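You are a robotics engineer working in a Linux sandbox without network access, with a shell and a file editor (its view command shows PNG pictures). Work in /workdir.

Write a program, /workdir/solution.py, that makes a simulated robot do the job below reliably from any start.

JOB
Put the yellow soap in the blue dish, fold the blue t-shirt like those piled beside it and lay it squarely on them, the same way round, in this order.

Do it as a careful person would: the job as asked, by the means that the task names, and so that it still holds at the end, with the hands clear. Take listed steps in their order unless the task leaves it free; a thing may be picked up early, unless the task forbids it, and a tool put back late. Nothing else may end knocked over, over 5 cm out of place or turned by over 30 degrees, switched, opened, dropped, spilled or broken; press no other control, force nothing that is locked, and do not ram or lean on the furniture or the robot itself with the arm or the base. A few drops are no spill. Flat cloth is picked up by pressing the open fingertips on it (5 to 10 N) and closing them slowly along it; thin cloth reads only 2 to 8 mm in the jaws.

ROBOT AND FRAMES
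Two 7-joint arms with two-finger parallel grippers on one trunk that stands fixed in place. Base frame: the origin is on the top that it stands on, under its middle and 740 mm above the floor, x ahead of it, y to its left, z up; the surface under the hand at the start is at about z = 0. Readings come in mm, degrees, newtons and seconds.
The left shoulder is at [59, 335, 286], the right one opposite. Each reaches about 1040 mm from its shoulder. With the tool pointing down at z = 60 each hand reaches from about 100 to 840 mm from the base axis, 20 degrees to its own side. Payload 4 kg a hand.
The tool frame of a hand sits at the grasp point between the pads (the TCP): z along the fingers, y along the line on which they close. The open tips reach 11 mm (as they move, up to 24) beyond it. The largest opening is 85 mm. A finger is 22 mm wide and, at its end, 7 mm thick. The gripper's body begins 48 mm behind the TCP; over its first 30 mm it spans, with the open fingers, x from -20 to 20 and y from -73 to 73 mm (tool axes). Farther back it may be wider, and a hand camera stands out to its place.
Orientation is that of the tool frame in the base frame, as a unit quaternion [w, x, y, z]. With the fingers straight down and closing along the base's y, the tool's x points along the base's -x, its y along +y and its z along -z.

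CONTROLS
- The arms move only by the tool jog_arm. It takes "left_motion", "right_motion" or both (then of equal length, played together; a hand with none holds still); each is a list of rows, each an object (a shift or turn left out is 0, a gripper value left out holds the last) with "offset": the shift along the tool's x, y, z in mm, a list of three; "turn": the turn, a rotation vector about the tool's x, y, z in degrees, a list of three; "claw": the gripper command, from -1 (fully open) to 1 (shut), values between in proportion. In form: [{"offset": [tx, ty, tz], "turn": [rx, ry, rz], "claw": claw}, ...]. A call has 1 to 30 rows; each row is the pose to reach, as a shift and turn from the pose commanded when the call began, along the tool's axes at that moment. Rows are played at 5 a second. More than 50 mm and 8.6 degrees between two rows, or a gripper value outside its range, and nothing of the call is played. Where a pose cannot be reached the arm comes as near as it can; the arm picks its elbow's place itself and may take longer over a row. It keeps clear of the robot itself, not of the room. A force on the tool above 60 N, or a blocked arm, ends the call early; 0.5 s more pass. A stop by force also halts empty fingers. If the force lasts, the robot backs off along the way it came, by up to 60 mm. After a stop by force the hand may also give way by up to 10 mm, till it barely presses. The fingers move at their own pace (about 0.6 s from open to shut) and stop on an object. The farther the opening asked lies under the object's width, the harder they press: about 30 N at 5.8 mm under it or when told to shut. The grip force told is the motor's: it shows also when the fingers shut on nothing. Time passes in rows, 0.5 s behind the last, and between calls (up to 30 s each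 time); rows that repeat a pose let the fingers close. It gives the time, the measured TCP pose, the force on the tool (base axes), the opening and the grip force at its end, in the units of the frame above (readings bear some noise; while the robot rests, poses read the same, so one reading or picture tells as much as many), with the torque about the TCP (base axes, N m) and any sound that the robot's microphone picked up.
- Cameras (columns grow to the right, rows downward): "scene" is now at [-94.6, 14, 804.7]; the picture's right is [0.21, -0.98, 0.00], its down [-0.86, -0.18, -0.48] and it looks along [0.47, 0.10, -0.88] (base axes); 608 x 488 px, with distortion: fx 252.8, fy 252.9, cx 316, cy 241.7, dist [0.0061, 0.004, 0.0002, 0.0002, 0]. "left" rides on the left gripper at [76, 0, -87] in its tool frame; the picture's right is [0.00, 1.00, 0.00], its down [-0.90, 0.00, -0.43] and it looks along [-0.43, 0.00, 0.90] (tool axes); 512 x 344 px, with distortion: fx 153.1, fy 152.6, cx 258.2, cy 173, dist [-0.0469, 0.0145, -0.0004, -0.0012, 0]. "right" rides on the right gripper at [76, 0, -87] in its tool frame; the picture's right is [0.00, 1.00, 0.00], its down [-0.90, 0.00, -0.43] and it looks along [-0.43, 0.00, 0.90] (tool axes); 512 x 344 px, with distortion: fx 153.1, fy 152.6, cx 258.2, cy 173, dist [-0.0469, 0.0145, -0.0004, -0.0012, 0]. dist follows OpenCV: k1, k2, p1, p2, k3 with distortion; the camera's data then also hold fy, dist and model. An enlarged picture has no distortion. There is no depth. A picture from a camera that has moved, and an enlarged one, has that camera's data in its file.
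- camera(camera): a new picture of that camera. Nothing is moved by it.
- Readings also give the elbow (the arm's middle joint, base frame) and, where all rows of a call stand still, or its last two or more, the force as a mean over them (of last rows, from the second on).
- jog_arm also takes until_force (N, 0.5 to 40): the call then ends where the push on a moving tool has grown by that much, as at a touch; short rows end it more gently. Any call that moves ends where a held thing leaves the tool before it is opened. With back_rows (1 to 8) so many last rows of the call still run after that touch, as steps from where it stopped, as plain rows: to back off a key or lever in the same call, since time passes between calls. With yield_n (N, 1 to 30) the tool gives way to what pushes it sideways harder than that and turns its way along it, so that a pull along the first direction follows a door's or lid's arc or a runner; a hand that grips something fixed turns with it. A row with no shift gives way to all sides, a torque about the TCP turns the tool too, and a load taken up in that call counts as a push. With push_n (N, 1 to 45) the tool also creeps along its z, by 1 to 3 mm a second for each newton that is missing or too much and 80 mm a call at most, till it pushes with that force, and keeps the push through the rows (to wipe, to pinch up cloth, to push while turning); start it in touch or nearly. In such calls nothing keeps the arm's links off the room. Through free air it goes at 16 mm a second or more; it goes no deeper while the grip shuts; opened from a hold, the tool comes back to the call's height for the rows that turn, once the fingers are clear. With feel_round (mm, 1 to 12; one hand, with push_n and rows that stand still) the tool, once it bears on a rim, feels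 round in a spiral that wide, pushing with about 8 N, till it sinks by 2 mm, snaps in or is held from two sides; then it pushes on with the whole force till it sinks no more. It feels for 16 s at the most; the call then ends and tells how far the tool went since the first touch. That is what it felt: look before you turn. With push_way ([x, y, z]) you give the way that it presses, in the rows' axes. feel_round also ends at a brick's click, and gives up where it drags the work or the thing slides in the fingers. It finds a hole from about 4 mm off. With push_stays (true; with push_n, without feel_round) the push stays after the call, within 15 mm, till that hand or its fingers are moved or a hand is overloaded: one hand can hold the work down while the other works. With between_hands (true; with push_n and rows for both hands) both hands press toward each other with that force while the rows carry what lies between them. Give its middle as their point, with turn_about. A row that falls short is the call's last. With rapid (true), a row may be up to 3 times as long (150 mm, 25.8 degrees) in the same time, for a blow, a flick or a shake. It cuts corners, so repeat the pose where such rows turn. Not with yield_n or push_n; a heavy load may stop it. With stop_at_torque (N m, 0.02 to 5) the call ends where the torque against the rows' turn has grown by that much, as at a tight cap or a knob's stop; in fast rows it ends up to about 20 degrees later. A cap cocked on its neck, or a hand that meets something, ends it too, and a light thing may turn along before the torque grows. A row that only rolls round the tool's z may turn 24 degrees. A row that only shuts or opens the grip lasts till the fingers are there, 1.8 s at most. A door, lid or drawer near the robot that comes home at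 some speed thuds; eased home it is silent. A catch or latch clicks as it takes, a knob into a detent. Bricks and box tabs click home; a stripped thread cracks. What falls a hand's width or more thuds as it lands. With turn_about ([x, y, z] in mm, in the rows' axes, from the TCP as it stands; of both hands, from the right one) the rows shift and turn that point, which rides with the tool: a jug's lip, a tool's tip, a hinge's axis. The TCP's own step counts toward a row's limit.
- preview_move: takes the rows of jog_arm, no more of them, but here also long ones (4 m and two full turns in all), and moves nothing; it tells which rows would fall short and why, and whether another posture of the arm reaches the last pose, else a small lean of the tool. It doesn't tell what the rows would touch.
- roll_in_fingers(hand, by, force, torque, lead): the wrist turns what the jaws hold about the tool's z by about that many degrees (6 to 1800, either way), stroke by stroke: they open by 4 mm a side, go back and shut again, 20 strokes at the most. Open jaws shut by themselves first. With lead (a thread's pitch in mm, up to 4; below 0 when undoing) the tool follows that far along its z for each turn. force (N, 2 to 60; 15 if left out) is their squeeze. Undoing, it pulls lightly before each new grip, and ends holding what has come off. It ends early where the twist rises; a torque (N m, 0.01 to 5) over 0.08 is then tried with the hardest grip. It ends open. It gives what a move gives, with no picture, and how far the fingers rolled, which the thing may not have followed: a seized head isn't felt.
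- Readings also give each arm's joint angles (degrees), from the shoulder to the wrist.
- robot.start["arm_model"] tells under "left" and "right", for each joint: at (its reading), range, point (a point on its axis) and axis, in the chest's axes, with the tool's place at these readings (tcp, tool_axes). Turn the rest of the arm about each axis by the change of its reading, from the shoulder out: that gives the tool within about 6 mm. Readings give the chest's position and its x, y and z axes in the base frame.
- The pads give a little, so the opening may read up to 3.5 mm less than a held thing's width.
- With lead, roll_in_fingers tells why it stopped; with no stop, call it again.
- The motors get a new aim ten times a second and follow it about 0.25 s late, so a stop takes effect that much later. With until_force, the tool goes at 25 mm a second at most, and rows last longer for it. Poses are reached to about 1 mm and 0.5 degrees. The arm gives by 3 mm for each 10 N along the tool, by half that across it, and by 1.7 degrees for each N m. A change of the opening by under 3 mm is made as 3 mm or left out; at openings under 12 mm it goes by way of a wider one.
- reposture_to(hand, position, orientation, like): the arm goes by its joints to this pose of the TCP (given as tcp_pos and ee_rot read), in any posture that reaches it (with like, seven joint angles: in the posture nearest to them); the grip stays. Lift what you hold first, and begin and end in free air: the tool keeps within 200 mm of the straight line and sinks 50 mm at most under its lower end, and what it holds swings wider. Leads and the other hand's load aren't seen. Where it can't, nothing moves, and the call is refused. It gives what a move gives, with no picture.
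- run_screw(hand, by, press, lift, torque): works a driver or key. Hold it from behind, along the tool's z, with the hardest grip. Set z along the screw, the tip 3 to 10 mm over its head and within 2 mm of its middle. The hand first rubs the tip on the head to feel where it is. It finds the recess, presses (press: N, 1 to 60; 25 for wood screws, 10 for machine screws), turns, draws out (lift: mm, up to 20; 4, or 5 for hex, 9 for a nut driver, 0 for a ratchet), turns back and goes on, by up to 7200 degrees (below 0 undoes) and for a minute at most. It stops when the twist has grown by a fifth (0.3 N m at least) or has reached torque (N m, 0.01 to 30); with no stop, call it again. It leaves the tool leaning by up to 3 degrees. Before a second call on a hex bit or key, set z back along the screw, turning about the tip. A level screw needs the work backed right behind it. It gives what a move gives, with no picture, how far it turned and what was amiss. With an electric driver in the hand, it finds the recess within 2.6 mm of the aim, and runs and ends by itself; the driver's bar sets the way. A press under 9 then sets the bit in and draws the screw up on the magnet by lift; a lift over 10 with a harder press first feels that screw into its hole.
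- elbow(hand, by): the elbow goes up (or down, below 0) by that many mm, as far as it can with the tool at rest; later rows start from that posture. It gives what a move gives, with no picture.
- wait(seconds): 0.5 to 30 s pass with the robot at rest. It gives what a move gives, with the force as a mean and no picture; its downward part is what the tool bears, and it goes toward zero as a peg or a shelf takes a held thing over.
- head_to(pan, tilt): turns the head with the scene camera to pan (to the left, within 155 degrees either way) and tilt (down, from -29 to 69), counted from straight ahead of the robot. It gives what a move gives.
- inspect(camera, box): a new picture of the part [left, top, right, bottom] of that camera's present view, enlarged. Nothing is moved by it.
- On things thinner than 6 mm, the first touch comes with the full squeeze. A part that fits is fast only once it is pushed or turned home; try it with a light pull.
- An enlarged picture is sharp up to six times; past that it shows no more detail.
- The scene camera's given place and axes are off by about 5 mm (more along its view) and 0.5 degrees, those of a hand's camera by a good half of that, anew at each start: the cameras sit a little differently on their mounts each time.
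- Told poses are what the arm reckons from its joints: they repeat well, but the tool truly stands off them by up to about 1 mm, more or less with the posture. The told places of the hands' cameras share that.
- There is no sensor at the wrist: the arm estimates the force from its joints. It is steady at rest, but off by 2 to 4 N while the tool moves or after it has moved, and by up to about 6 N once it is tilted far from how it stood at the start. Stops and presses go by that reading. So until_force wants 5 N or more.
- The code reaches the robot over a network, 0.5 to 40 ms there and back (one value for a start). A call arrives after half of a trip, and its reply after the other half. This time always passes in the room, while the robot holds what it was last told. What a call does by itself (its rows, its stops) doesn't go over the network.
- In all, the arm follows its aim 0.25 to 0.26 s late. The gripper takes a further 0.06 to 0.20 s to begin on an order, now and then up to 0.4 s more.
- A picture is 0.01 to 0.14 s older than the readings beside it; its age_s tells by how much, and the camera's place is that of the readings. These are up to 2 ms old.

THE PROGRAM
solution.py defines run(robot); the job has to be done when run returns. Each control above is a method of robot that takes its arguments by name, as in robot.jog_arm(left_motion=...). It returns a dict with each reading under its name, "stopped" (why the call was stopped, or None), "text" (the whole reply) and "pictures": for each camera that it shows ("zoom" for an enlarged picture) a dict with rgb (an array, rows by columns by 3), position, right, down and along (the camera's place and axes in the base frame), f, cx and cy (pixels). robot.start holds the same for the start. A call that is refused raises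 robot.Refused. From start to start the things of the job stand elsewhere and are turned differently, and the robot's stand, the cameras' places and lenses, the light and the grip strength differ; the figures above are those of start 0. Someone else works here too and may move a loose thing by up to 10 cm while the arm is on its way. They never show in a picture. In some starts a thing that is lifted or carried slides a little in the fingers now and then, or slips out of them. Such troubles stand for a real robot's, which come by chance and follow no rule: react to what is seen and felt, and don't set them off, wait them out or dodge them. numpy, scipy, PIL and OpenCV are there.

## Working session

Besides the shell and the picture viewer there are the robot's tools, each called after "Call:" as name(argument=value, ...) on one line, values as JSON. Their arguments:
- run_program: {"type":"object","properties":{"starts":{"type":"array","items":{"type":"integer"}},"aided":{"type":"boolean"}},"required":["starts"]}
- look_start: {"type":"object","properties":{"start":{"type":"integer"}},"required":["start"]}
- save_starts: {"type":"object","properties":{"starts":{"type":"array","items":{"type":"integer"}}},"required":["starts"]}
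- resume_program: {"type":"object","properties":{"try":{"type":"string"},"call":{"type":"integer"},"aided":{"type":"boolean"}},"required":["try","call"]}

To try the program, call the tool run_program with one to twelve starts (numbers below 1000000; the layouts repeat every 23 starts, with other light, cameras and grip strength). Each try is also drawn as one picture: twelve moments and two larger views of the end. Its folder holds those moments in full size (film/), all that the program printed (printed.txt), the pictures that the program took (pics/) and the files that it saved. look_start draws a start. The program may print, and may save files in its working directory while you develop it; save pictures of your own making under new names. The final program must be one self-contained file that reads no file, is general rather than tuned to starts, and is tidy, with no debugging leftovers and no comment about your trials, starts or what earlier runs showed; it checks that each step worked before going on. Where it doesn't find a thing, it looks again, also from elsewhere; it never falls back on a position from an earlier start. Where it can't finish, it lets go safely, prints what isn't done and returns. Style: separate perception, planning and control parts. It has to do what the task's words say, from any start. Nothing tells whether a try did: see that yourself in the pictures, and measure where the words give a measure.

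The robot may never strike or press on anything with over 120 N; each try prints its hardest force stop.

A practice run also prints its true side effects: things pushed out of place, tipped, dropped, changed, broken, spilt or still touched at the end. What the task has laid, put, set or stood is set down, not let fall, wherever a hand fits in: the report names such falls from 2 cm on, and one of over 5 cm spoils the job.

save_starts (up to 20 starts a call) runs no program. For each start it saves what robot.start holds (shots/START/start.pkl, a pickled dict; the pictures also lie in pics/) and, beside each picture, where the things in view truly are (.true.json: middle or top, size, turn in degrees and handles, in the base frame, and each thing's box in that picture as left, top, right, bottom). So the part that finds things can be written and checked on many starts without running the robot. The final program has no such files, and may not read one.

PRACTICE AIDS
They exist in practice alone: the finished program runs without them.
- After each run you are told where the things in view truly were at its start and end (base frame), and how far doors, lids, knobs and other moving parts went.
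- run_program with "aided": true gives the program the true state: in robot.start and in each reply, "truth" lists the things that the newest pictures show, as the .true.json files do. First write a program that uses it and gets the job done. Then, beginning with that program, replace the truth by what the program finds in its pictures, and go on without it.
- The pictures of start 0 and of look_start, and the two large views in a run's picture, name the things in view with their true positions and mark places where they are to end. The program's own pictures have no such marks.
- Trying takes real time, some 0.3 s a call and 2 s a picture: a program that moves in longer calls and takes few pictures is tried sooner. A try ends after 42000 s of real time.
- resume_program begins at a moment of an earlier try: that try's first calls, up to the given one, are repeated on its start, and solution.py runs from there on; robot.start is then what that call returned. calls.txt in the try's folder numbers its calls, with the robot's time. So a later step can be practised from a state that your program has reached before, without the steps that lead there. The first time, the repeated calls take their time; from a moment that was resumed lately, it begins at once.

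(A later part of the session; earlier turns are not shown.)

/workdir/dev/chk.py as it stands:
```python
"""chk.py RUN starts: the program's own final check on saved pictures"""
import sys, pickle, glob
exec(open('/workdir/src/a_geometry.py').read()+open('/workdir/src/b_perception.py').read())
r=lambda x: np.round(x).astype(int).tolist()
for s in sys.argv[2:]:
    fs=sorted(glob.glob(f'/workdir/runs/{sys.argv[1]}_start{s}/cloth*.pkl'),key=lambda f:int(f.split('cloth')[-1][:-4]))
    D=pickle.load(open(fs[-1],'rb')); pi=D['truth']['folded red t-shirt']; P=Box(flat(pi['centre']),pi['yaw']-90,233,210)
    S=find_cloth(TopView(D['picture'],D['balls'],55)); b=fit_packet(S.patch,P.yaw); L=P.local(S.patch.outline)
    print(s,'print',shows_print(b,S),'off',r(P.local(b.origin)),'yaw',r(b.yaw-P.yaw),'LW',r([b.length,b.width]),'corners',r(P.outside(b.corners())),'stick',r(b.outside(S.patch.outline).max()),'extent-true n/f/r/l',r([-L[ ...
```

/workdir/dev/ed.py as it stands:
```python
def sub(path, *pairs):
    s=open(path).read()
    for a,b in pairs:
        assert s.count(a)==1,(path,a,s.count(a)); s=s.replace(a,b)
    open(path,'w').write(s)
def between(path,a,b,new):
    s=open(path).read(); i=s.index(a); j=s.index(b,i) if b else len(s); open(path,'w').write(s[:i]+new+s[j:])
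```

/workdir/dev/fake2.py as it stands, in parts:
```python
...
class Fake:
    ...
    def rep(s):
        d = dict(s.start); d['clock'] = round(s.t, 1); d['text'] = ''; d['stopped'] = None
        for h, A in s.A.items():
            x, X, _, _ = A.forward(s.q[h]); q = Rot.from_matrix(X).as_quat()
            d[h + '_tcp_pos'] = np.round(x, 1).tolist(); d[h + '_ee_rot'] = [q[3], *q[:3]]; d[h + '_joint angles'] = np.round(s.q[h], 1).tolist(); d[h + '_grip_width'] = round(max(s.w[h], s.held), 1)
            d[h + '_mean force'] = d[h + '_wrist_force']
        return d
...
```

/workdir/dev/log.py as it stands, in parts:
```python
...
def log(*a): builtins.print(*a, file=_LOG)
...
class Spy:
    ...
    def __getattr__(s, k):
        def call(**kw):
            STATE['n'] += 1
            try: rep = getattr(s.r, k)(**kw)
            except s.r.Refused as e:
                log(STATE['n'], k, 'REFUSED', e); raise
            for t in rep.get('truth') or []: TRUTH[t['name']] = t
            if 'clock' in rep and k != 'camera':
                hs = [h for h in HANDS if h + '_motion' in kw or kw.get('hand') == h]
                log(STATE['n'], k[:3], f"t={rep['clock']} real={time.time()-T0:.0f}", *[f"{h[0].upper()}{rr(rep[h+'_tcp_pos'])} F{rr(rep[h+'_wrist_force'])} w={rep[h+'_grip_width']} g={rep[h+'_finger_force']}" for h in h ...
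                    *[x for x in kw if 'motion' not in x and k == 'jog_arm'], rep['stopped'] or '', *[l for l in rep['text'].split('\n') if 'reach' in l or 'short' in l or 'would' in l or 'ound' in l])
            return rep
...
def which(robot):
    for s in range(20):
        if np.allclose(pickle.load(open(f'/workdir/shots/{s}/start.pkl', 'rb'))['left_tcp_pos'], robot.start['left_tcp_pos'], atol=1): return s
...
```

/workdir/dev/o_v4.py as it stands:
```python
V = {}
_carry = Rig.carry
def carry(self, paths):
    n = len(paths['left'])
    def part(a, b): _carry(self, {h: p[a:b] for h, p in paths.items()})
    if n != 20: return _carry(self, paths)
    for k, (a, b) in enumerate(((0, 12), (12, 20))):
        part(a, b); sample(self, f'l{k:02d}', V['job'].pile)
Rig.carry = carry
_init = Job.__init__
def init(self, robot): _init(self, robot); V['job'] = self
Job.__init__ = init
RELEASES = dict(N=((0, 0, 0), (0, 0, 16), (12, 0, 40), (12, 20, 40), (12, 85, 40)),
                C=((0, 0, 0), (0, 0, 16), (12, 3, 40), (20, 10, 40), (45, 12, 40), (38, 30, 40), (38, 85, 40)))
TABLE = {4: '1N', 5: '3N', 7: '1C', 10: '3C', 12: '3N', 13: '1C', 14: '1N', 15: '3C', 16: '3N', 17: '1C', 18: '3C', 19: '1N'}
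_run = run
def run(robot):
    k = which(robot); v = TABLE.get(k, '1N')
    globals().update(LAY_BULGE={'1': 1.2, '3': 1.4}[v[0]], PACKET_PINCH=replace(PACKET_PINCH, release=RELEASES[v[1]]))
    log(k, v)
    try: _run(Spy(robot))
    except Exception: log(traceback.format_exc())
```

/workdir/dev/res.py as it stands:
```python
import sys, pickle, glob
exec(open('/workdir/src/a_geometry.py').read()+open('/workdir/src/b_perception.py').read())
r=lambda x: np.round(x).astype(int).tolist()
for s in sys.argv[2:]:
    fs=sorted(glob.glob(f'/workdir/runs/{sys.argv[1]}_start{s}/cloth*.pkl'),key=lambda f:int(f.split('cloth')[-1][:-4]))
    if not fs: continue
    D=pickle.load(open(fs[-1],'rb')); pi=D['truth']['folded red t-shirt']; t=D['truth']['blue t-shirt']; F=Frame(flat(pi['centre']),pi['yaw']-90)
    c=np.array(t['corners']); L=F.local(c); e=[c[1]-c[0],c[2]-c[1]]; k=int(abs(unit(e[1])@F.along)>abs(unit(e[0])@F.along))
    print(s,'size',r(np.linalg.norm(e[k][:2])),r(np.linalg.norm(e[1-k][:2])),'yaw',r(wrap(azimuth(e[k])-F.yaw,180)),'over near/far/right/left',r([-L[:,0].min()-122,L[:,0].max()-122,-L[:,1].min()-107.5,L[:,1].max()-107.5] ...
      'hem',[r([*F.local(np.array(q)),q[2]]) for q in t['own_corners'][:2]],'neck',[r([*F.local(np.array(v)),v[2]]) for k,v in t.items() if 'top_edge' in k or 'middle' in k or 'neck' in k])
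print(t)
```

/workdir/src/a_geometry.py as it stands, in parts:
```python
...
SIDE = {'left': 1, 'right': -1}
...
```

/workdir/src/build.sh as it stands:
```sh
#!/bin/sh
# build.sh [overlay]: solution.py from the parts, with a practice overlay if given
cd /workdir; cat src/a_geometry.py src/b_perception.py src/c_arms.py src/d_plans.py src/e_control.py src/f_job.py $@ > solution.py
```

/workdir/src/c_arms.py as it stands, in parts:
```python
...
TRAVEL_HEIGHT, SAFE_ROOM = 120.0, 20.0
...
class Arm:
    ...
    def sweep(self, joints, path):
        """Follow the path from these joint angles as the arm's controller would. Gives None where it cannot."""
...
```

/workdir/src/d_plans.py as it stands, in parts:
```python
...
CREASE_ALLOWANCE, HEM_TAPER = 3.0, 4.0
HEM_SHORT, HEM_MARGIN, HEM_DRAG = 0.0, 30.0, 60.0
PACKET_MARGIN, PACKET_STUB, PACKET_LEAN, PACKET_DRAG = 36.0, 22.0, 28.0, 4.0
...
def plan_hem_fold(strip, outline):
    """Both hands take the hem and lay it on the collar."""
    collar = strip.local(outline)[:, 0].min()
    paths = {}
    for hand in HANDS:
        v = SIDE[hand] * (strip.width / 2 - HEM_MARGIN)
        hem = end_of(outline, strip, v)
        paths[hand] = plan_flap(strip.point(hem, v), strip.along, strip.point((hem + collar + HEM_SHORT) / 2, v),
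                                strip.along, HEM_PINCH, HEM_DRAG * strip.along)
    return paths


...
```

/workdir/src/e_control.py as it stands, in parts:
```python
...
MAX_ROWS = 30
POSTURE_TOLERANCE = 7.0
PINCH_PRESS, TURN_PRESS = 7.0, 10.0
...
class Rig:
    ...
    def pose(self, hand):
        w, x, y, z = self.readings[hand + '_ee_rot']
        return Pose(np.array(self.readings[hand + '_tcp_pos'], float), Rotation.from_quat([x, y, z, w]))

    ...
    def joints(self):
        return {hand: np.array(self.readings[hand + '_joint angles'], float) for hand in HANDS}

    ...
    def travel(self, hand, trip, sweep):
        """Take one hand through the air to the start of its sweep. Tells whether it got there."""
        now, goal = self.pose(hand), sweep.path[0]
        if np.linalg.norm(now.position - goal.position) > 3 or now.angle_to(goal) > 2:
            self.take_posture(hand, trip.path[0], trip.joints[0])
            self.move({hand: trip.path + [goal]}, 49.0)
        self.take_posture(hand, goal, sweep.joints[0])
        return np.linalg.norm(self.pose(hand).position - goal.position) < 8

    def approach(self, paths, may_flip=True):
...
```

```bash
cd /workdir; for s in 14 10; do echo start $s; grep "^AIR" runs/018_start$s/log.txt | sed -E 's/, /,/g; s/ r real.* diff/ Rdiff/' | cut -c5-190; done
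```

```text
start 14
10 0 5 l real [-23,-7,-7,111,-1,76,-78] [11,315,704] diff [3,0,2,0,0,0,-1] Rdiff [-1,0,-1,0,0,0,0] 
10 0 6 l real [-40,1,18,104,-1,75,-46] [66,342,706] diff [0,0,1,0,0,0,0] Rdiff [0,0,-1,-1,1,1,0] 
10 0 13 l real [-51,-13,26,115,6,77,-30] [-2,263,697] diff [-3,0,-2,0,-1,0,1] Rdiff [0,0,0,0,0,0,0] 
10 0 20 l real [-32,46,12,92,5,70,-65] [314,496,577] diff [0,0,0,0,0,0,0] Rdiff [0,0,-1,0,1,0,0] 
0 0 5 l real [2,-8,15,112,2,76,98] [4,338,703] diff [-2,0,-2,0,0,0,0] Rdiff [1,0,2,0,-1,0,1] 
0 0 6 l real [-16,1,43,104,-1,75,134] [70,340,706] diff [-1,0,0,0,0,0,1] Rdiff [0,0,1,0,-1,0,1] 
0 0 13 l real [-19,-20,46,115,15,79,135] [-76,291,682] diff [3,-1,1,0,1,0,-2] Rdiff [0,0,1,0,0,0,0] 
0 0 20 l real [-17,50,38,92,-12,71,132] [370,434,550] diff [-1,0,-1,0,1,0,-1] Rdiff [0,0,-1,0,1,0,0] 
20 0 5 l real [-55,-8,-33,110,-4,76,108] [19,283,702] diff [6,0,4,0,1,0,-1] Rdiff [1,0,1,1,-1,-1,1] 
20 0 6 l real [-67,2,-10,103,1,75,132] [60,344,706] diff [3,0,3,0,0,0,0] Rdiff [0,0,1,0,-1,0,0] 
20 0 13 l real [-82,-11,2,114,0,76,159] [44,254,699] diff [-4,0,-3,0,-1,0,1] Rdiff [0,0,0,0,0,0,0] 
20 0 20 l real [-48,47,-13,91,21,73,100] [263,560,575] diff [0,0,0,0,0,0,0] Rdiff [0,0,-2,0,1,0,0] 
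10 1 5 l real [-27,-7,-9,111,-1,76,103] [12,312,704] diff [2,0,2,0,0,0,0] Rdiff [1,0,2,0,-2,0,1] 
10 1 6 l real [-43,1,16,104,0,75,134] [65,342,706] diff [1,0,2,0,0,0,1] Rdiff [0,0,1,-1,-1,1,0] 
elbow [-43,1,15,104,0,75,133] [64,341,706] [-1,0,0] clock: 179.2 left_tcp_pos: [230.2,596.6,316.4] left_ee_rot: [-0.001,0.793,-0.609,0.0] left_wrist_force: [0.8,-0.1,-1.7] left_wrist_tor
10 1 13 l real [-54,-13,24,115,5,76,151] [2,261,697] diff [-3,0,-2,0,-1,0,1] Rdiff [0,0,1,0,0,0,0] 
10 1 20 l real [-34,46,11,92,6,70,114] [309,501,579] diff [0,0,1,0,-1,0,1] Rdiff [0,0,-2,0,1,0,0] 
30 1 5 l real [-99,29,-115,110,26,83,63] [15,524,657] diff [2,3,0,0,2,1,-3] Rdiff [1,0,1,0,-1,0,0] 
30 1 6 l real [-116,44,-111,102,41,96,78] [-79,586,590] diff [0,-1,1,0,0,0,0] Rdiff [0,-1,1,1,-1,-1,0] 
elbow [-106,5,-52,102,4,76,128] [44,356,706] [1,-1,1] clock: 236.6 left_tcp_pos: [231.8,595.7,317.2] left_ee_rot: [0.001,0.795,-0.607,-0.002] left_wrist_force: [0.3,-1.6,-1.0] left_wrist
30 1 13 l real [-117,-11,-25,114,-5,77,168] [93,251,698] diff [5,0,4,0,1,0,-1] Rdiff [0,0,1,0,0,0,0] 
30 1 20 l real [-58,51,-32,90,32,79,88] [224,610,554] diff [2,-1,4,0,-3,-1,3] Rdiff [0,0,1,0,-2,0,0] 
start 10
10 0 5 l real [-26,-5,-9,110,-1,76,-71] [22,318,705] diff [3,0,3,0,0,0,-1] Rdiff [-1,0,-1,0,0,0,0] 
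10 0 6 l real [-42,2,15,102,-1,75,-33] [70,347,706] diff [1,0,0,0,0,0,0] Rdiff [0,0,-1,0,1,0,-1] 
10 0 13 l real [-53,-6,28,110,3,75,-10] [29,299,704] diff [1,0,1,0,0,0,0] Rdiff [0,0,0,0,0,0,0] 
10 0 20 l real [-27,44,11,96,10,66,-61] [320,468,587] diff [-1,0,-1,0,1,0,-1] Rdiff [0,0,-1,-1,1,0,0] 
0 0 5 l real [6,-7,19,111,2,75,-76] [11,341,704] diff [0,0,0,0,0,0,0] Rdiff [0,0,0,0,0,0,-1] 
0 0 6 l real [-13,2,45,103,-1,76,-32] [78,342,706] diff [-2,0,-2,0,0,0,-1] Rdiff [0,0,-1,0,1,0,0] 
0 0 13 l real [-19,-12,55,111,10,76,-20] [-21,311,698] diff [2,-1,2,0,1,0,0] Rdiff [0,0,0,0,0,0,0] 
0 0 20 l real [-10,49,39,97,-9,66,-41] [374,393,559] diff [-1,0,-1,0,1,0,-1] Rdiff [0,0,0,-1,1,1,-1] 
20 0 5 l real [-51,-6,-31,110,-4,76,-66] [23,294,703] diff [3,0,3,0,0,0,0] Rdiff [0,0,0,0,1,0,-1] 
20 0 6 l real [-64,3,-8,102,0,76,-35] [64,351,706] diff [2,0,2,0,0,0,0] Rdiff [0,0,-1,0,1,0,0] 
20 0 13 l real [-76,-5,8,109,1,76,-7] [46,298,705] diff [2,0,1,0,0,0,0] Rdiff [0,0,0,0,0,0,0] 
20 0 20 l real [-41,45,-10,95,24,69,-74] [281,527,585] diff [-3,0,-3,0,2,1,-2] Rdiff [0,0,2,0,-2,0,1] 
10 1 5 l real [-27,-6,-10,110,-1,76,-70] [21,316,705] diff [2,0,2,0,0,0,0] Rdiff [0,0,0,0,-1,0,1] 
10 1 6 l real [-44,2,14,103,-1,75,-34] [69,347,706] diff [0,0,1,0,0,0,0] Rdiff [0,0,-1,0,1,0,0] 
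elbow [-44,2,14,103,0,75,-34] [69,346,706] [-1,0,0] clock: 177.7 left_tcp_pos: [237.6,600.6,316.6] left_ee_rot: [-0.001,0.699,0.715,0.002] left_wrist_force: [-2.2,-0.6,0.0] left_wrist_to
10 1 13 l real [-55,-6,28,110,2,76,-9] [32,301,705] diff [0,0,1,0,0,0,1] Rdiff [0,0,0,0,0,0,0] 
10 1 20 l real [-28,44,9,96,12,66,-62] [317,474,586] diff [-1,0,-2,0,1,0,-1] Rdiff [0,0,0,-1,1,1,0] 
30 1 5 l real [-103,22,-111,109,21,80,-102] [13,476,678] diff [4,3,0,0,3,2,-5] Rdiff [0,0,-1,0,1,0,-1] 
30 1 6 l real [-117,41,-106,101,38,92,-83] [-74,564,609] diff [0,0,0,0,0,0,0] Rdiff [0,0,-1,0,1,0,0] 
elbow [-112,8,-62,101,7,76,-43] [30,379,703] [0,-1,-1] clock: 234.2 left_tcp_pos: [238.8,600.0,315.4] left_ee_rot: [0.004,0.698,0.716,-0.001] left_wrist_force: [-2.4,-0.9,-0.6] left_wris
30 1 13 l real [-131,-5,-41,108,-3,75,0] [82,294,705] diff [5,0,4,0,1,0,-1] Rdiff [0,0,0,1,0,0,0] 
30 1 20 l real [-57,52,-40,95,41,79,-90] [232,609,550] diff [0,0,0,0,0,0,0] Rdiff [0,0,-1,0,1,0,0] 
```

```bash
cd /workdir; grep -h REFUSED runs/01[2-8]_start*/log.txt | cut -c1-200 | sort | uniq -c | head; grep -h "rep t=" runs/01[678]_start*/log.txt | awk 'NF>14' | cut -c1-220 | head -5; python - <<'EOF'
import sys; sys.path.insert(0,'dev')
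from ed import *
sub('src/e_control.py',
('''        """Take one hand through the air to the start of its sweep. Tells whether it got there."""''',
 '''        """Take one hand through the air to the start of its sweep. Tells whether it is ready to follow it."""'''),
("""        return np.linalg.norm(self.pose(hand).position - goal.position) < 8
""","""        ahead = self.arms[hand].sweep(self.joints()[hand], sweep.path)
        return (np.linalg.norm(self.pose(hand).position - goal.position) < 8
                and ahead is not None and ahead.room > min(sweep.room - SAFE_ROOM, 0))
"""),("POSTURE_TOLERANCE = 7.0","POSTURE_TOLERANCE = 6.0"))
sub('dev/log.py',("""g={rep[h+'_finger_force']}" for h in hs],""","""g={rep[h+'_finger_force']}" for h in hs], f"E{round(rep['left_elbow'][0])}","""))
s=open('dev/o_v4.py').read()
s=s[:s.index('RELEASES')]+'''TABLE = {0: 'A', 1: 'B', 2: 'A', 3: 'B', 6: 'A', 8: 'B', 9: 'A', 10: 'B', 11: 'A', 13: 'B', 14: 'A', 19: 'B'}
_run = run
def run(robot):
    k = which(robot); v = TABLE.get(k, 'A')
    globals().update(dict(A=dict(CREASE_ALLOWANCE=1.0, HEM_TAPER=10.0), B=dict(CREASE_ALLOWANCE=3.0, HEM_TAPER=17.0))[v])
    log(k, v)
    try: _run(Spy(robot))
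    except Exception: log(traceback.format_exc())
'''
open('dev/o_v5.py','w').write(s)
EOF
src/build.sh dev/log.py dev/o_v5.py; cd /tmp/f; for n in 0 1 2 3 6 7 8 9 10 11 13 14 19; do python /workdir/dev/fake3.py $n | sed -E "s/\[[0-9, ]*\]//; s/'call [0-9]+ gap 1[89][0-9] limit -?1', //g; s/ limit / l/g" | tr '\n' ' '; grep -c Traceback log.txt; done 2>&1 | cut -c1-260
```

```text
      1 63 reposture_to REFUSED it found no way there; nothing moved
0 time 294  calls 97 repostures 30 cpu 7 back (-61, 94) wide (725, 90) low (219, 85) ['call 63 gap 12 l2', 'call 64 gap 12 l9'] 0
1 time 285  calls 95 repostures 28 cpu 7 back (-50, 2) wide (755, 88) low (219, 83) ['call 61 gap 16 l2'] 0
2 time 282  calls 95 repostures 28 cpu 7 back (-112, 6) wide (748, 87) low (219, 83) ['call 61 gap 12 l2'] 0
3 time 282  calls 95 repostures 28 cpu 7 back (-115, 6) wide (752, 87) low (219, 83) ['call 61 gap 16 l2'] 0
6 time 288  calls 97 repostures 30 cpu 8 back (-43, 1) wide (722, 89) low (219, 85) ['call 58 gap 12 l36', 'call 60 gap 12 l43', 'call 61 gap 12 l55', 'call 62 gap 12 l3', 'call 63 gap 12 l2', 'call 64 gap 12 l12'] 0
7 time 277  calls 94 repostures 28 cpu 8 back (-95, 7) wide (696, 42) low (219, 83) [] 0
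8 time 287  calls 95 repostures 28 cpu 8 back (-121, 6) wide (724, 88) low (219, 83) ['call 61 gap 15 l2'] 0
9 time 283  calls 95 repostures 28 cpu 8 back (-50, 2) wide (703, 87) low (219, 83) ['call 59 gap 12 l55', 'call 61 gap 12 l2', 'call 62 gap 12 l9'] 0
10 time 287  calls 95 repostures 28 cpu 8 back (-52, 92) wide (719, 92) low (219, 83) ['call 61 gap 16 l2'] 0
11 time 284  calls 95 repostures 28 cpu 8 back (-38, 1) wide (727, 92) low (219, 83) ['call 56 gap 11 l36', 'call 58 gap 11 l43', 'call 59 gap 11 l55', 'call 60 gap 11 l3', 'call 61 gap 11 l2', 'call 62 gap 11 l9'] 0
13 time 285  calls 95 repostures 28 cpu 7 back (-31, 4) wide (785, 87) low (219, 83) ['call 61 gap 16 l2'] 0
14 time 293  calls 97 repostures 30 cpu 7 back (-53, 94) wide (750, 90) low (219, 85) ['call 58 gap 12 l36', 'call 60 gap 12 l43', 'call 61 gap 12 l55', 'call 62 gap 11 l4', 'call 63 gap 12 l2', 'call 64 gap 12 l12'] 0
19 time 297  calls 98 repostures 31 cpu 7 back (-129, 6) wide (741, 91) low (219, 86) ['call 64 gap 15 l2'] 0
```

```bash
cd /workdir; python - <<'EOF'
import sys; sys.path.insert(0,'dev')
from ed import *
sub('src/d_plans.py',
("HEM_SHORT, HEM_MARGIN, HEM_DRAG = 0.0, 30.0, 60.0","HEM_MARGIN, HEM_DRAG, HANDS_APART = 30.0, 60.0, 142.0"),
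("v = SIDE[hand] * (strip.width / 2 - HEM_MARGIN)","v = SIDE[hand] * max(strip.width / 2 - HEM_MARGIN, HANDS_APART / 2)"),
("(hem + collar + HEM_SHORT) / 2","(hem + collar) / 2"))
EOF
src/build.sh dev/log.py dev/o_v5.py; cd /tmp/f; python /workdir/dev/fake3.py 10 | cut -c1-150; grep -c Traceback log.txt
```

```text
10 time 287 [101, 132, 171, 209, 266] calls 95 repostures 28 cpu 7 back (-52, 92) wide (719, 92) low (219, 83) ['call 30 gap 192 limit 1', 'call 31 ga
0
```

Call:
run_program(starts=[0,1,2,3,6,8,9,10,11,13,14,19], aided=true)

```text
start 0: the program ran to its end; ended at 328 s after 110 calls; force stops 0; side effects: none; picture: runs/019_start0/film.png
truly, at the start (base frame, mm): yellow soap middle [492.0, 411.0, 15.0], turned 65.0 degrees; stain soap dish top [495.0, 570.0, 4.0], turned 90.0 degrees; blue t-shirt middle [301.0, 69.0, 2.0], its own corners (two of the hem, then the upper outer ends) [[547.0, 269.0, 2.0], [573.0, -94.0, 3.0], [193.0, -213.0, 3.0], [155.0, 334.0, 3.0]], the middle of its top edge [78.0, 54.0, 2.0], 100% lying open; blue dish middle [495.0, 570.0, 11.0], turned 90.0 degrees; folded red t-shirt middle [199.0, 526.0, 31.0], turned 95.0 degrees; folded white t-shirt middle [197.0, 531.0, 10.0], turned 92.0 degrees
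truly, at the end (base frame, mm): yellow soap middle [491.0, 571.0, 19.0], turned -179.0 degrees; stain soap dish top [493.0, 570.0, 4.0], turned 90.0 degrees; blue t-shirt middle [215.0, 528.0, 56.0], its own corners (two of the hem, then the upper outer ends) [[102.0, 488.0, 43.0], [130.0, 561.0, 47.0], [161.0, 487.0, 56.0], [172.0, 587.0, 56.0]], the middle of its top edge [80.0, 510.0, 42.0], 26% lying open; blue dish middle [493.0, 570.0, 11.0], turned 90.0 degrees; folded red t-shirt middle [199.0, 526.0, 31.0], turned 95.0 degrees; folded white t-shirt middle [197.0, 531.0, 10.0], turned 92.0 degrees

start 1: the program ran to its end; ended at 320 s after 111 calls; force stops 0; side effects: none; picture: runs/019_start1/film.png
truly, at the start (base frame, mm): yellow soap middle [456.0, 457.0, 15.0], turned 105.0 degrees; stain soap dish top [495.0, 570.0, 4.0], turned 90.0 degrees; blue t-shirt middle [301.0, 69.0, 2.0], its own corners (two of the hem, then the upper outer ends) [[547.0, 269.0, 2.0], [573.0, -94.0, 3.0], [193.0, -213.0, 3.0], [155.0, 334.0, 3.0]], the middle of its top edge [78.0, 54.0, 2.0], 100% lying open; blue dish middle [495.0, 570.0, 11.0], turned 90.0 degrees; folded red t-shirt middle [231.0, 545.0, 31.0], turned 98.0 degrees; folded white t-shirt middle [228.0, 548.0, 10.0], turned 96.0 degrees
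truly, at the end (base frame, mm): yellow soap middle [494.0, 571.0, 19.0], turned -180.0 degrees; stain soap dish top [495.0, 570.0, 4.0], turned 90.0 degrees; blue t-shirt middle [250.0, 553.0, 57.0], its own corners (two of the hem, then the upper outer ends) [[147.0, 487.0, 49.0], [159.0, 581.0, 45.0], [192.0, 506.0, 58.0], [206.0, 600.0, 55.0]], the middle of its top edge [122.0, 533.0, 43.0], 26% lying open; folded red t-shirt middle [231.0, 545.0, 31.0], turned 98.0 degrees; blue dish middle [495.0, 570.0, 11.0], turned 90.0 degrees; folded white t-shirt middle [228.0, 548.0, 10.0], turned 96.0 degrees

start 2: the program ran to its end; ended at 318 s after 108 calls; force stops 0; side effects: none; picture: runs/019_start2/film.png
truly, at the start (base frame, mm): yellow soap middle [479.0, 376.0, 15.0], turned 100.0 degrees; stain soap dish top [495.0, 570.0, 4.0], turned 90.0 degrees; blue t-shirt middle [301.0, 69.0, 2.0], its own corners (two of the hem, then the upper outer ends) [[547.0, 269.0, 2.0], [573.0, -94.0, 3.0], [193.0, -213.0, 3.0], [155.0, 334.0, 3.0]], the middle of its top edge [78.0, 54.0, 2.0], 100% lying open; blue dish middle [495.0, 570.0, 11.0], turned 90.0 degrees; folded red t-shirt middle [266.0, 541.0, 31.0], turned 76.0 degrees; folded white t-shirt middle [270.0, 552.0, 10.0], turned 73.0 degrees
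truly, at the end (base frame, mm): yellow soap middle [495.0, 568.0, 19.0], turned 180.0 degrees; stain soap dish top [495.0, 570.0, 4.0], turned 90.0 degrees; blue t-shirt middle [274.0, 534.0, 56.0], its own corners (two of the hem, then the upper outer ends) [[160.0, 500.0, 58.0], [197.0, 619.0, 46.0], [213.0, 504.0, 68.0], [244.0, 596.0, 55.0]], the middle of its top edge [150.0, 555.0, 42.0], 27% lying open; folded red t-shirt middle [266.0, 541.0, 31.0], turned 76.0 degrees; folded white t-shirt middle [270.0, 552.0, 10.0], turned 73.0 degrees; blue dish middle [495.0, 570.0, 11.0], turned 90.0 degrees

start 3: the program ran to its end; ended at 303 s after 109 calls; force stops 0; side effects: none; picture: runs/019_start3/film.png
truly, at the start (base frame, mm): yellow soap middle [528.0, 432.0, 15.0], turned 123.0 degrees; stain soap dish top [495.0, 570.0, 4.0], turned 90.0 degrees; blue t-shirt middle [301.0, 69.0, 2.0], its own corners (two of the hem, then the upper outer ends) [[547.0, 269.0, 2.0], [573.0, -94.0, 3.0], [193.0, -213.0, 3.0], [155.0, 334.0, 3.0]], the middle of its top edge [78.0, 54.0, 2.0], 100% lying open; blue dish middle [495.0, 570.0, 11.0], turned 90.0 degrees; folded red t-shirt middle [265.0, 534.0, 31.0], turned 68.0 degrees; folded white t-shirt middle [269.0, 538.0, 10.0], turned 66.0 degrees
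truly, at the end (base frame, mm): yellow soap middle [492.0, 571.0, 19.0], turned -180.0 degrees; stain soap dish top [494.0, 570.0, 4.0], turned 90.0 degrees; blue t-shirt middle [274.0, 524.0, 56.0], its own corners (two of the hem, then the upper outer ends) [[156.0, 513.0, 55.0], [223.0, 590.0, 49.0], [201.0, 521.0, 60.0], [266.0, 589.0, 54.0]], the middle of its top edge [139.0, 547.0, 37.0], 28% lying open; folded red t-shirt middle [265.0, 534.0, 31.0], turned 68.0 degrees; folded white t-shirt middle [269.0, 538.0, 10.0], turned 66.0 degrees; blue dish middle [494.0, 570.0, 11.0], turned 90.0 degrees

start 6: the program ran to its end; ended at 305 s after 110 calls; force stops 0; side effects: none; picture: runs/019_start6/film.png
truly, at the start (base frame, mm): yellow soap middle [500.0, 337.0, 15.0], turned 95.0 degrees; stain soap dish top [495.0, 570.0, 4.0], turned 90.0 degrees; blue t-shirt middle [301.0, 69.0, 2.0], its own corners (two of the hem, then the upper outer ends) [[547.0, 270.0, 2.0], [573.0, -94.0, 3.0], [194.0, -213.0, 3.0], [155.0, 334.0, 3.0]], the middle of its top edge [78.0, 54.0, 2.0], 100% lying open; blue dish middle [495.0, 570.0, 11.0], turned 90.0 degrees; folded red t-shirt middle [268.0, 514.0, 31.0], turned 75.0 degrees; folded white t-shirt middle [272.0, 524.0, 10.0], turned 72.0 degrees
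truly, at the end (base frame, mm): yellow soap middle [497.0, 568.0, 19.0], turned -180.0 degrees; stain soap dish top [495.0, 570.0, 4.0], turned 90.0 degrees; blue t-shirt middle [289.0, 509.0, 56.0], its own corners (two of the hem, then the upper outer ends) [[174.0, 493.0, 44.0], [217.0, 582.0, 45.0], [232.0, 473.0, 65.0], [262.0, 558.0, 58.0]], the middle of its top edge [165.0, 552.0, 43.0], 28% lying open; folded red t-shirt middle [268.0, 514.0, 31.0], turned 75.0 degrees; folded white t-shirt middle [272.0, 524.0, 10.0], turned 72.0 degrees; blue dish middle [495.0, 570.0, 11.0], turned 90.0 degrees

start 8: the program ran to its end; ended at 327 s after 111 calls; force stops 0; side effects: none; picture: runs/019_start8/film.png
truly, at the start (base frame, mm): yellow soap middle [451.0, 337.0, 15.0], turned 118.0 degrees; stain soap dish top [495.0, 570.0, 4.0], turned 90.0 degrees; blue t-shirt middle [301.0, 69.0, 2.0], its own corners (two of the hem, then the upper outer ends) [[547.0, 269.0, 2.0], [573.0, -94.0, 3.0], [193.0, -213.0, 3.0], [155.0, 334.0, 3.0]], the middle of its top edge [78.0, 54.0, 2.0], 100% lying open; folded red t-shirt middle [261.0, 531.0, 31.0], turned 104.0 degrees; blue dish middle [495.0, 570.0, 11.0], turned 90.0 degrees; folded white t-shirt middle [259.0, 533.0, 10.0], turned 101.0 degrees
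truly, at the end (base frame, mm): yellow soap middle [498.0, 569.0, 19.0], turned -180.0 degrees; stain soap dish top [497.0, 570.0, 4.0], turned 90.0 degrees; blue t-shirt middle [280.0, 532.0, 57.0], its own corners (two of the hem, then the upper outer ends) [[188.0, 440.0, 48.0], [197.0, 555.0, 50.0], [219.0, 479.0, 64.0], [241.0, 563.0, 50.0]], the middle of its top edge [153.0, 483.0, 43.0], 29% lying open; folded red t-shirt middle [261.0, 531.0, 31.0], turned 104.0 degrees; folded white t-shirt middle [259.0, 533.0, 10.0], turned 101.0 degrees; blue dish middle [497.0, 570.0, 11.0], turned 90.0 degrees

start 9: the program ran to its end; ended at 322 s after 112 calls; force stops 0; side effects: none; picture: runs/019_start9/film.png
truly, at the start (base frame, mm): yellow soap middle [403.0, 355.0, 15.0], turned 93.0 degrees; stain soap dish top [495.0, 570.0, 4.0], turned 90.0 degrees; blue t-shirt middle [301.0, 69.0, 2.0], its own corners (two of the hem, then the upper outer ends) [[547.0, 270.0, 2.0], [573.0, -94.0, 3.0], [194.0, -213.0, 3.0], [155.0, 334.0, 3.0]], the middle of its top edge [78.0, 54.0, 2.0], 100% lying open; blue dish middle [495.0, 570.0, 11.0], turned 90.0 degrees; folded red t-shirt middle [249.0, 512.0, 31.0], turned 86.0 degrees; folded white t-shirt middle [251.0, 524.0, 10.0], turned 84.0 degrees
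truly, at the end (base frame, mm): yellow soap middle [496.0, 570.0, 19.0], turned -180.0 degrees; stain soap dish top [495.0, 570.0, 4.0], turned 90.0 degrees; blue t-shirt middle [262.0, 512.0, 56.0], its own corners (two of the hem, then the upper outer ends) [[158.0, 449.0, 51.0], [185.0, 556.0, 47.0], [195.0, 492.0, 63.0], [227.0, 553.0, 50.0]], the middle of its top edge [127.0, 531.0, 41.0], 29% lying open; folded red t-shirt middle [249.0, 512.0, 31.0], turned 86.0 degrees; folded white t-shirt middle [251.0, 524.0, 10.0], turned 84.0 degrees; blue dish middle [495.0, 570.0, 11.0], turned 90.0 degrees

start 10: the program ran to its end; ended at 327 s after 111 calls; force stops 0; side effects: none; picture: runs/019_start10/film.png
truly, at the start (base frame, mm): yellow soap middle [436.0, 415.0, 15.0], turned 83.0 degrees; stain soap dish top [495.0, 570.0, 4.0], turned 90.0 degrees; blue t-shirt middle [301.0, 69.0, 2.0], its own corners (two of the hem, then the upper outer ends) [[547.0, 270.0, 2.0], [573.0, -94.0, 3.0], [194.0, -213.0, 3.0], [155.0, 334.0, 3.0]], the middle of its top edge [78.0, 54.0, 2.0], 100% lying open; blue dish middle [495.0, 570.0, 11.0], turned 90.0 degrees; folded red t-shirt middle [210.0, 531.0, 31.0], turned 91.0 degrees; folded white t-shirt middle [212.0, 539.0, 10.0], turned 88.0 degrees
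truly, at the end (base frame, mm): yellow soap middle [501.0, 569.0, 19.0], turned -179.0 degrees; stain soap dish top [498.0, 570.0, 4.0], turned 90.0 degrees; blue t-shirt middle [225.0, 534.0, 54.0], its own corners (two of the hem, then the upper outer ends) [[125.0, 444.0, 46.0], [149.0, 592.0, 48.0], [163.0, 525.0, 55.0], [170.0, 554.0, 47.0]], the middle of its top edge [86.0, 538.0, 40.0], 31% lying open; blue dish middle [498.0, 570.0, 11.0], turned 90.0 degrees; folded red t-shirt middle [210.0, 531.0, 31.0], turned 91.0 degrees; folded white t-shirt middle [212.0, 539.0, 10.0], turned 88.0 degrees

start 11: the program ran to its end; ended at 310 s after 110 calls; force stops 0; side effects: none; picture: runs/019_start11/film.png
truly, at the start (base frame, mm): yellow soap middle [480.0, 402.0, 15.0], turned 113.0 degrees; stain soap dish top [495.0, 570.0, 4.0], turned 90.0 degrees; blue t-shirt middle [301.0, 69.0, 2.0], its own corners (two of the hem, then the upper outer ends) [[547.0, 269.0, 2.0], [573.0, -94.0, 3.0], [193.0, -213.0, 3.0], [155.0, 334.0, 3.0]], the middle of its top edge [78.0, 54.0, 2.0], 100% lying open; folded red t-shirt middle [252.0, 528.0, 31.0], turned 95.0 degrees; folded white t-shirt middle [250.0, 533.0, 10.0], turned 92.0 degrees; blue dish middle [495.0, 570.0, 11.0], turned 90.0 degrees
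truly, at the end (base frame, mm): yellow soap middle [496.0, 569.0, 19.0], turned 180.0 degrees; stain soap dish top [495.0, 570.0, 4.0], turned 90.0 degrees; blue t-shirt middle [272.0, 527.0, 57.0], its own corners (two of the hem, then the upper outer ends) [[172.0, 470.0, 50.0], [199.0, 576.0, 48.0], [210.0, 481.0, 61.0], [238.0, 559.0, 48.0]], the middle of its top edge [134.0, 507.0, 43.0], 29% lying open; folded red t-shirt middle [252.0, 528.0, 31.0], turned 95.0 degrees; folded white t-shirt middle [250.0, 533.0, 10.0], turned 92.0 degrees; blue dish middle [495.0, 570.0, 11.0], turned 90.0 degrees

start 13: the program ran to its end; ended at 296 s after 107 calls; force stops 0; side effects: none; picture: runs/019_start13/film.png
truly, at the start (base frame, mm): yellow soap middle [497.0, 340.0, 15.0], turned 123.0 degrees; stain soap dish top [495.0, 570.0, 4.0], turned 90.0 degrees; blue t-shirt middle [301.0, 69.0, 2.0], its own corners (two of the hem, then the upper outer ends) [[547.0, 270.0, 2.0], [573.0, -94.0, 3.0], [194.0, -213.0, 3.0], [155.0, 334.0, 3.0]], the middle of its top edge [78.0, 54.0, 2.0], 100% lying open; blue dish middle [495.0, 570.0, 11.0], turned 90.0 degrees; folded red t-shirt middle [252.0, 561.0, 31.0], turned 60.0 degrees; folded white t-shirt middle [258.0, 563.0, 10.0], turned 57.0 degrees
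truly, at the end (base frame, mm): yellow soap middle [489.0, 571.0, 19.0], turned 180.0 degrees; stain soap dish top [492.0, 570.0, 4.0], turned 90.0 degrees; blue t-shirt middle [259.0, 555.0, 57.0], its own corners (two of the hem, then the upper outer ends) [[129.0, 555.0, 51.0], [223.0, 651.0, 45.0], [185.0, 565.0, 59.0], [249.0, 615.0, 54.0]], the middle of its top edge [151.0, 632.0, 39.0], 28% lying open; folded red t-shirt middle [252.0, 561.0, 31.0], turned 60.0 degrees; blue dish middle [492.0, 570.0, 11.0], turned 90.0 degrees; folded white t-shirt middle [258.0, 563.0, 10.0], turned 57.0 degrees

start 14: the program ran to its end; ended at 322 s after 112 calls; force stops 0; side effects: none; picture: runs/019_start14/film.png
truly, at the start (base frame, mm): yellow soap middle [470.0, 434.0, 15.0], turned 75.0 degrees; stain soap dish top [495.0, 570.0, 4.0], turned 90.0 degrees; blue t-shirt middle [301.0, 69.0, 2.0], its own corners (two of the hem, then the upper outer ends) [[547.0, 269.0, 2.0], [573.0, -94.0, 3.0], [193.0, -213.0, 3.0], [155.0, 334.0, 3.0]], the middle of its top edge [78.0, 54.0, 2.0], 100% lying open; blue dish middle [495.0, 570.0, 11.0], turned 90.0 degrees; folded red t-shirt middle [220.0, 522.0, 31.0], turned 105.0 degrees; folded white t-shirt middle [217.0, 524.0, 10.0], turned 102.0 degrees
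truly, at the end (base frame, mm): yellow soap middle [493.0, 573.0, 19.0], turned 180.0 degrees; stain soap dish top [494.0, 570.0, 4.0], turned 90.0 degrees; blue t-shirt middle [232.0, 527.0, 56.0], its own corners (two of the hem, then the upper outer ends) [[136.0, 437.0, 51.0], [144.0, 549.0, 50.0], [194.0, 471.0, 68.0], [169.0, 548.0, 51.0]], the middle of its top edge [105.0, 496.0, 43.0], 28% lying open; folded red t-shirt middle [220.0, 522.0, 31.0], turned 105.0 degrees; blue dish middle [494.0, 570.0, 11.0], turned 90.0 degrees; folded white t-shirt middle [217.0, 524.0, 10.0], turned 102.0 degrees

start 19: the program ran to its end; ended at 320 s after 111 calls; force stops 0; side effects: none; picture: runs/019_start19/film.png
truly, at the start (base frame, mm): yellow soap middle [530.0, 360.0, 15.0], turned 65.0 degrees; stain soap dish top [495.0, 570.0, 4.0], turned 90.0 degrees; blue t-shirt middle [301.0, 69.0, 2.0], its own corners (two of the hem, then the upper outer ends) [[547.0, 270.0, 2.0], [573.0, -94.0, 3.0], [194.0, -213.0, 3.0], [155.0, 334.0, 3.0]], the middle of its top edge [78.0, 54.0, 2.0], 100% lying open; blue dish middle [495.0, 570.0, 11.0], turned 90.0 degrees; folded red t-shirt middle [248.0, 544.0, 31.0], turned 105.0 degrees; folded white t-shirt middle [246.0, 546.0, 10.0], turned 103.0 degrees
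truly, at the end (base frame, mm): yellow soap middle [494.0, 568.0, 19.0], turned 180.0 degrees; stain soap dish top [495.0, 570.0, 4.0], turned 90.0 degrees; blue t-shirt middle [271.0, 544.0, 57.0], its own corners (two of the hem, then the upper outer ends) [[185.0, 468.0, 43.0], [184.0, 584.0, 46.0], [209.0, 498.0, 64.0], [229.0, 578.0, 50.0]], the middle of its top edge [143.0, 487.0, 43.0], 28% lying open; folded red t-shirt middle [248.0, 544.0, 31.0], turned 105.0 degrees; blue dish middle [495.0, 570.0, 11.0], turned 90.0 degrees; folded white t-shirt middle [246.0, 546.0, 10.0], turned 103.0 degrees
```

```bash
cd /workdir; S="0 2 6 9 11 14 1 3 8 10 13 19"; python dev/chk.py 019 $S; python dev/res.py 019 $S | head -12 | cut -c1-190; python dev/cl.py 019 4 380 170 -1 $S; grep -h "stopped\|REFUSED\|Trace" runs/019_start*/log.txt | grep -v until_force | cut -c1-250 | head; for s in $S; do grep -o " E-\?[0-9]*" runs/019_start$s/log.txt | tr -d ' E' | sort -n | head -1; done | tr '\n' ' '
```

```text
0 print True off [3, 3] yaw -2 LW [248, 201] corners [14, 7, 8, 3] stick 14 extent-true n/f/r/l [11, 8, 0, -1] fill 0.88
2 print True off [5, -7] yaw 3 LW [239, 212] corners [2, 13, 14, 4] stick 6 extent-true n/f/r/l [2, 3, 14, -6] fill 0.88
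6 print True off [14, 3] yaw -2 LW [245, 212] corners [23, 17, -5, 7] stick 9 extent-true n/f/r/l [-3, 18, -1, 6] fill 0.9
9 print True off [6, 2] yaw -4 LW [248, 211] corners [20, 7, 8, 10] stick 8 extent-true n/f/r/l [1, 14, -1, 5] fill 0.91
11 print True off [11, -3] yaw 1 LW [250, 208] corners [17, 21, 4, 0] stick 14 extent-true n/f/r/l [1, 17, 4, 7] fill 0.86
14 print True off [7, 4] yaw -3 LW [241, 207] corners [17, 5, 3, 10] stick 10 extent-true n/f/r/l [-1, 11, -5, 7] fill 0.89
1 print True off [10, 9] yaw -1 LW [238, 203] corners [15, 11, -6, 8] stick 15 extent-true n/f/r/l [0, 8, -12, 8] fill 0.88
3 print True off [0, -8] yaw 3 LW [241, 200] corners [-1, 9, 9, 9] stick 12 extent-true n/f/r/l [7, 1, 5, -5] fill 0.87
8 print True off [11, -2] yaw 0 LW [250, 214] corners [19, 20, 4, 0] stick 11 extent-true n/f/r/l [3, 14, 3, 5] fill 0.89
10 print True off [8, 9] yaw -2 LW [253, 228] corners [23, 13, 6, 23] stick 7 extent-true n/f/r/l [1, 18, 2, 22] fill 0.88
13 print True off [1, -3] yaw -6 LW [242, 208] corners [15, 14, 13, 7] stick 7 extent-true n/f/r/l [3, 6, 1, 3] fill 0.9
19 print True off [8, -9] yaw 3 LW [250, 206] corners [11, 21, 13, 6] stick 12 extent-true n/f/r/l [6, 13, 10, -3] fill 0.87
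0 size 214 181 yaw -2 over near/far/right/left [-4, -7, -11, -18] top 82.0 hem [[-100, -29, 43], [-66, 41, 47]] neck [[-120, -6, 42]]
2 size 219 181 yaw 5 over near/far/right/left [-16, -10, 1, -16] top 84.0 hem [[-93, -65, 58], [-86, 59, 46]] neck [[-116, -14, 42]]
6 size 219 189 yaw 0 over near/far/right/left [-17, -3, -13, -2] top 85.0 hem [[-85, -45, 44], [-67, 52, 45]] neck [[-109, 10, 43]]
9 size 232 184 yaw 1 over near/far/right/left [-1, 6, -13, -3] top 82.0 hem [[-86, -69, 51], [-67, 39, 47]] neck [[-123, 10, 41]]
11 size 223 200 yaw 2 over near/far/right/left [-12, 0, -2, -14] top 86.0 hem [[-85, -51, 50], [-49, 52, 48]] neck [[-119, -11, 43]]
14 size 231 201 yaw -1 over near/far/right/left [-5, 3, -13, 2] top 83.0 hem [[-103, -60, 51], [-66, 46, 50]] neck [[-118, 5, 43]]
1 size 214 190 yaw -2 over near/far/right/left [-17, -1, -20, 1] top 84.0 hem [[-91, -46, 49], [-66, 46, 45]] neck [[-110, 3, 43]]
3 size 224 185 yaw 4 over near/far/right/left [-3, -10, 3, -18] top 82.0 hem [[-93, -60, 55], [-60, 36, 49]] neck [[-122, -35, 37]]
8 size 230 191 yaw 1 over near/far/right/left [-9, -1, -2, -17] top 80.0 hem [[-93, -71, 48], [-56, 39, 50]] neck [[-116, -20, 43]]
10 size 231 205 yaw 2 over near/far/right/left [-8, 6, -13, 3] top 83.0 hem [[-87, -86, 46], [-60, 62, 48]] neck [[-124, 9, 40]]
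13 size 236 174 yaw -3 over near/far/right/left [4, -2, -11, -2] top 83.0 hem [[-104, -67, 51], [-70, 63, 45]] neck [[-123, 11, 39]]
19 size 227 190 yaw 2 over near/far/right/left [-5, 2, 5, -18] top 83.0 hem [[-81, -57, 43], [-51, 55, 46]] neck [[-116, -28, 43]]
82 jog t=227.7 real=2528 R[434, 100, 108] F[-1, 2, 0] w=85.0 g=0.0 E120 stopped in row 3 (right hand): the held thing left the tool; the commanded pose is now the measured one
83 jog t=226.8 real=2420 R[434, 100, 109] F[2, 0, 0] w=85.2 g=0.0 E119 stopped in row 3 (right hand): the held thing left the tool; the commanded pose is now the measured one
82 jog t=214.7 real=2528 R[437, 100, 107] F[2, 0, -1] w=84.8 g=0.1 E120 stopped in row 3 (right hand): the held thing left the tool; the commanded pose is now the measured one
80 jog t=211.6 real=2496 R[440, 99, 108] F[0, -1, 1] w=84.8 g=0.0 E120 stopped in row 3 (right hand): the held thing left the tool; the commanded pose is now the measured one
84 jog t=226.8 real=2402 R[434, 99, 107] F[2, 0, -1] w=85.2 g=0.1 E120 stopped in row 3 (right hand): the held thing left the tool; the commanded pose is now the measured one
80 jog t=222.8 real=2520 R[431, 100, 108] F[-1, -1, 2] w=85.3 g=0.1 E119 stopped in row 3 (right hand): the held thing left the tool; the commanded pose is now the measured one
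81 jog t=219.6 real=2438 R[440, 99, 109] F[0, 1, 1] w=85.2 g=0.1 E120 stopped in row 3 (right hand): the held thing left the tool; the commanded pose is now the measured one
82 jog t=211.0 real=2288 R[429, 100, 108] F[1, 1, 1] w=85.2 g=0.1 E120 stopped in row 3 (right hand): the held thing left the tool; the commanded pose is now the measured one
-29 -69 5 -6 3 -17 -5 -73 -74 -13 13 -4 
```

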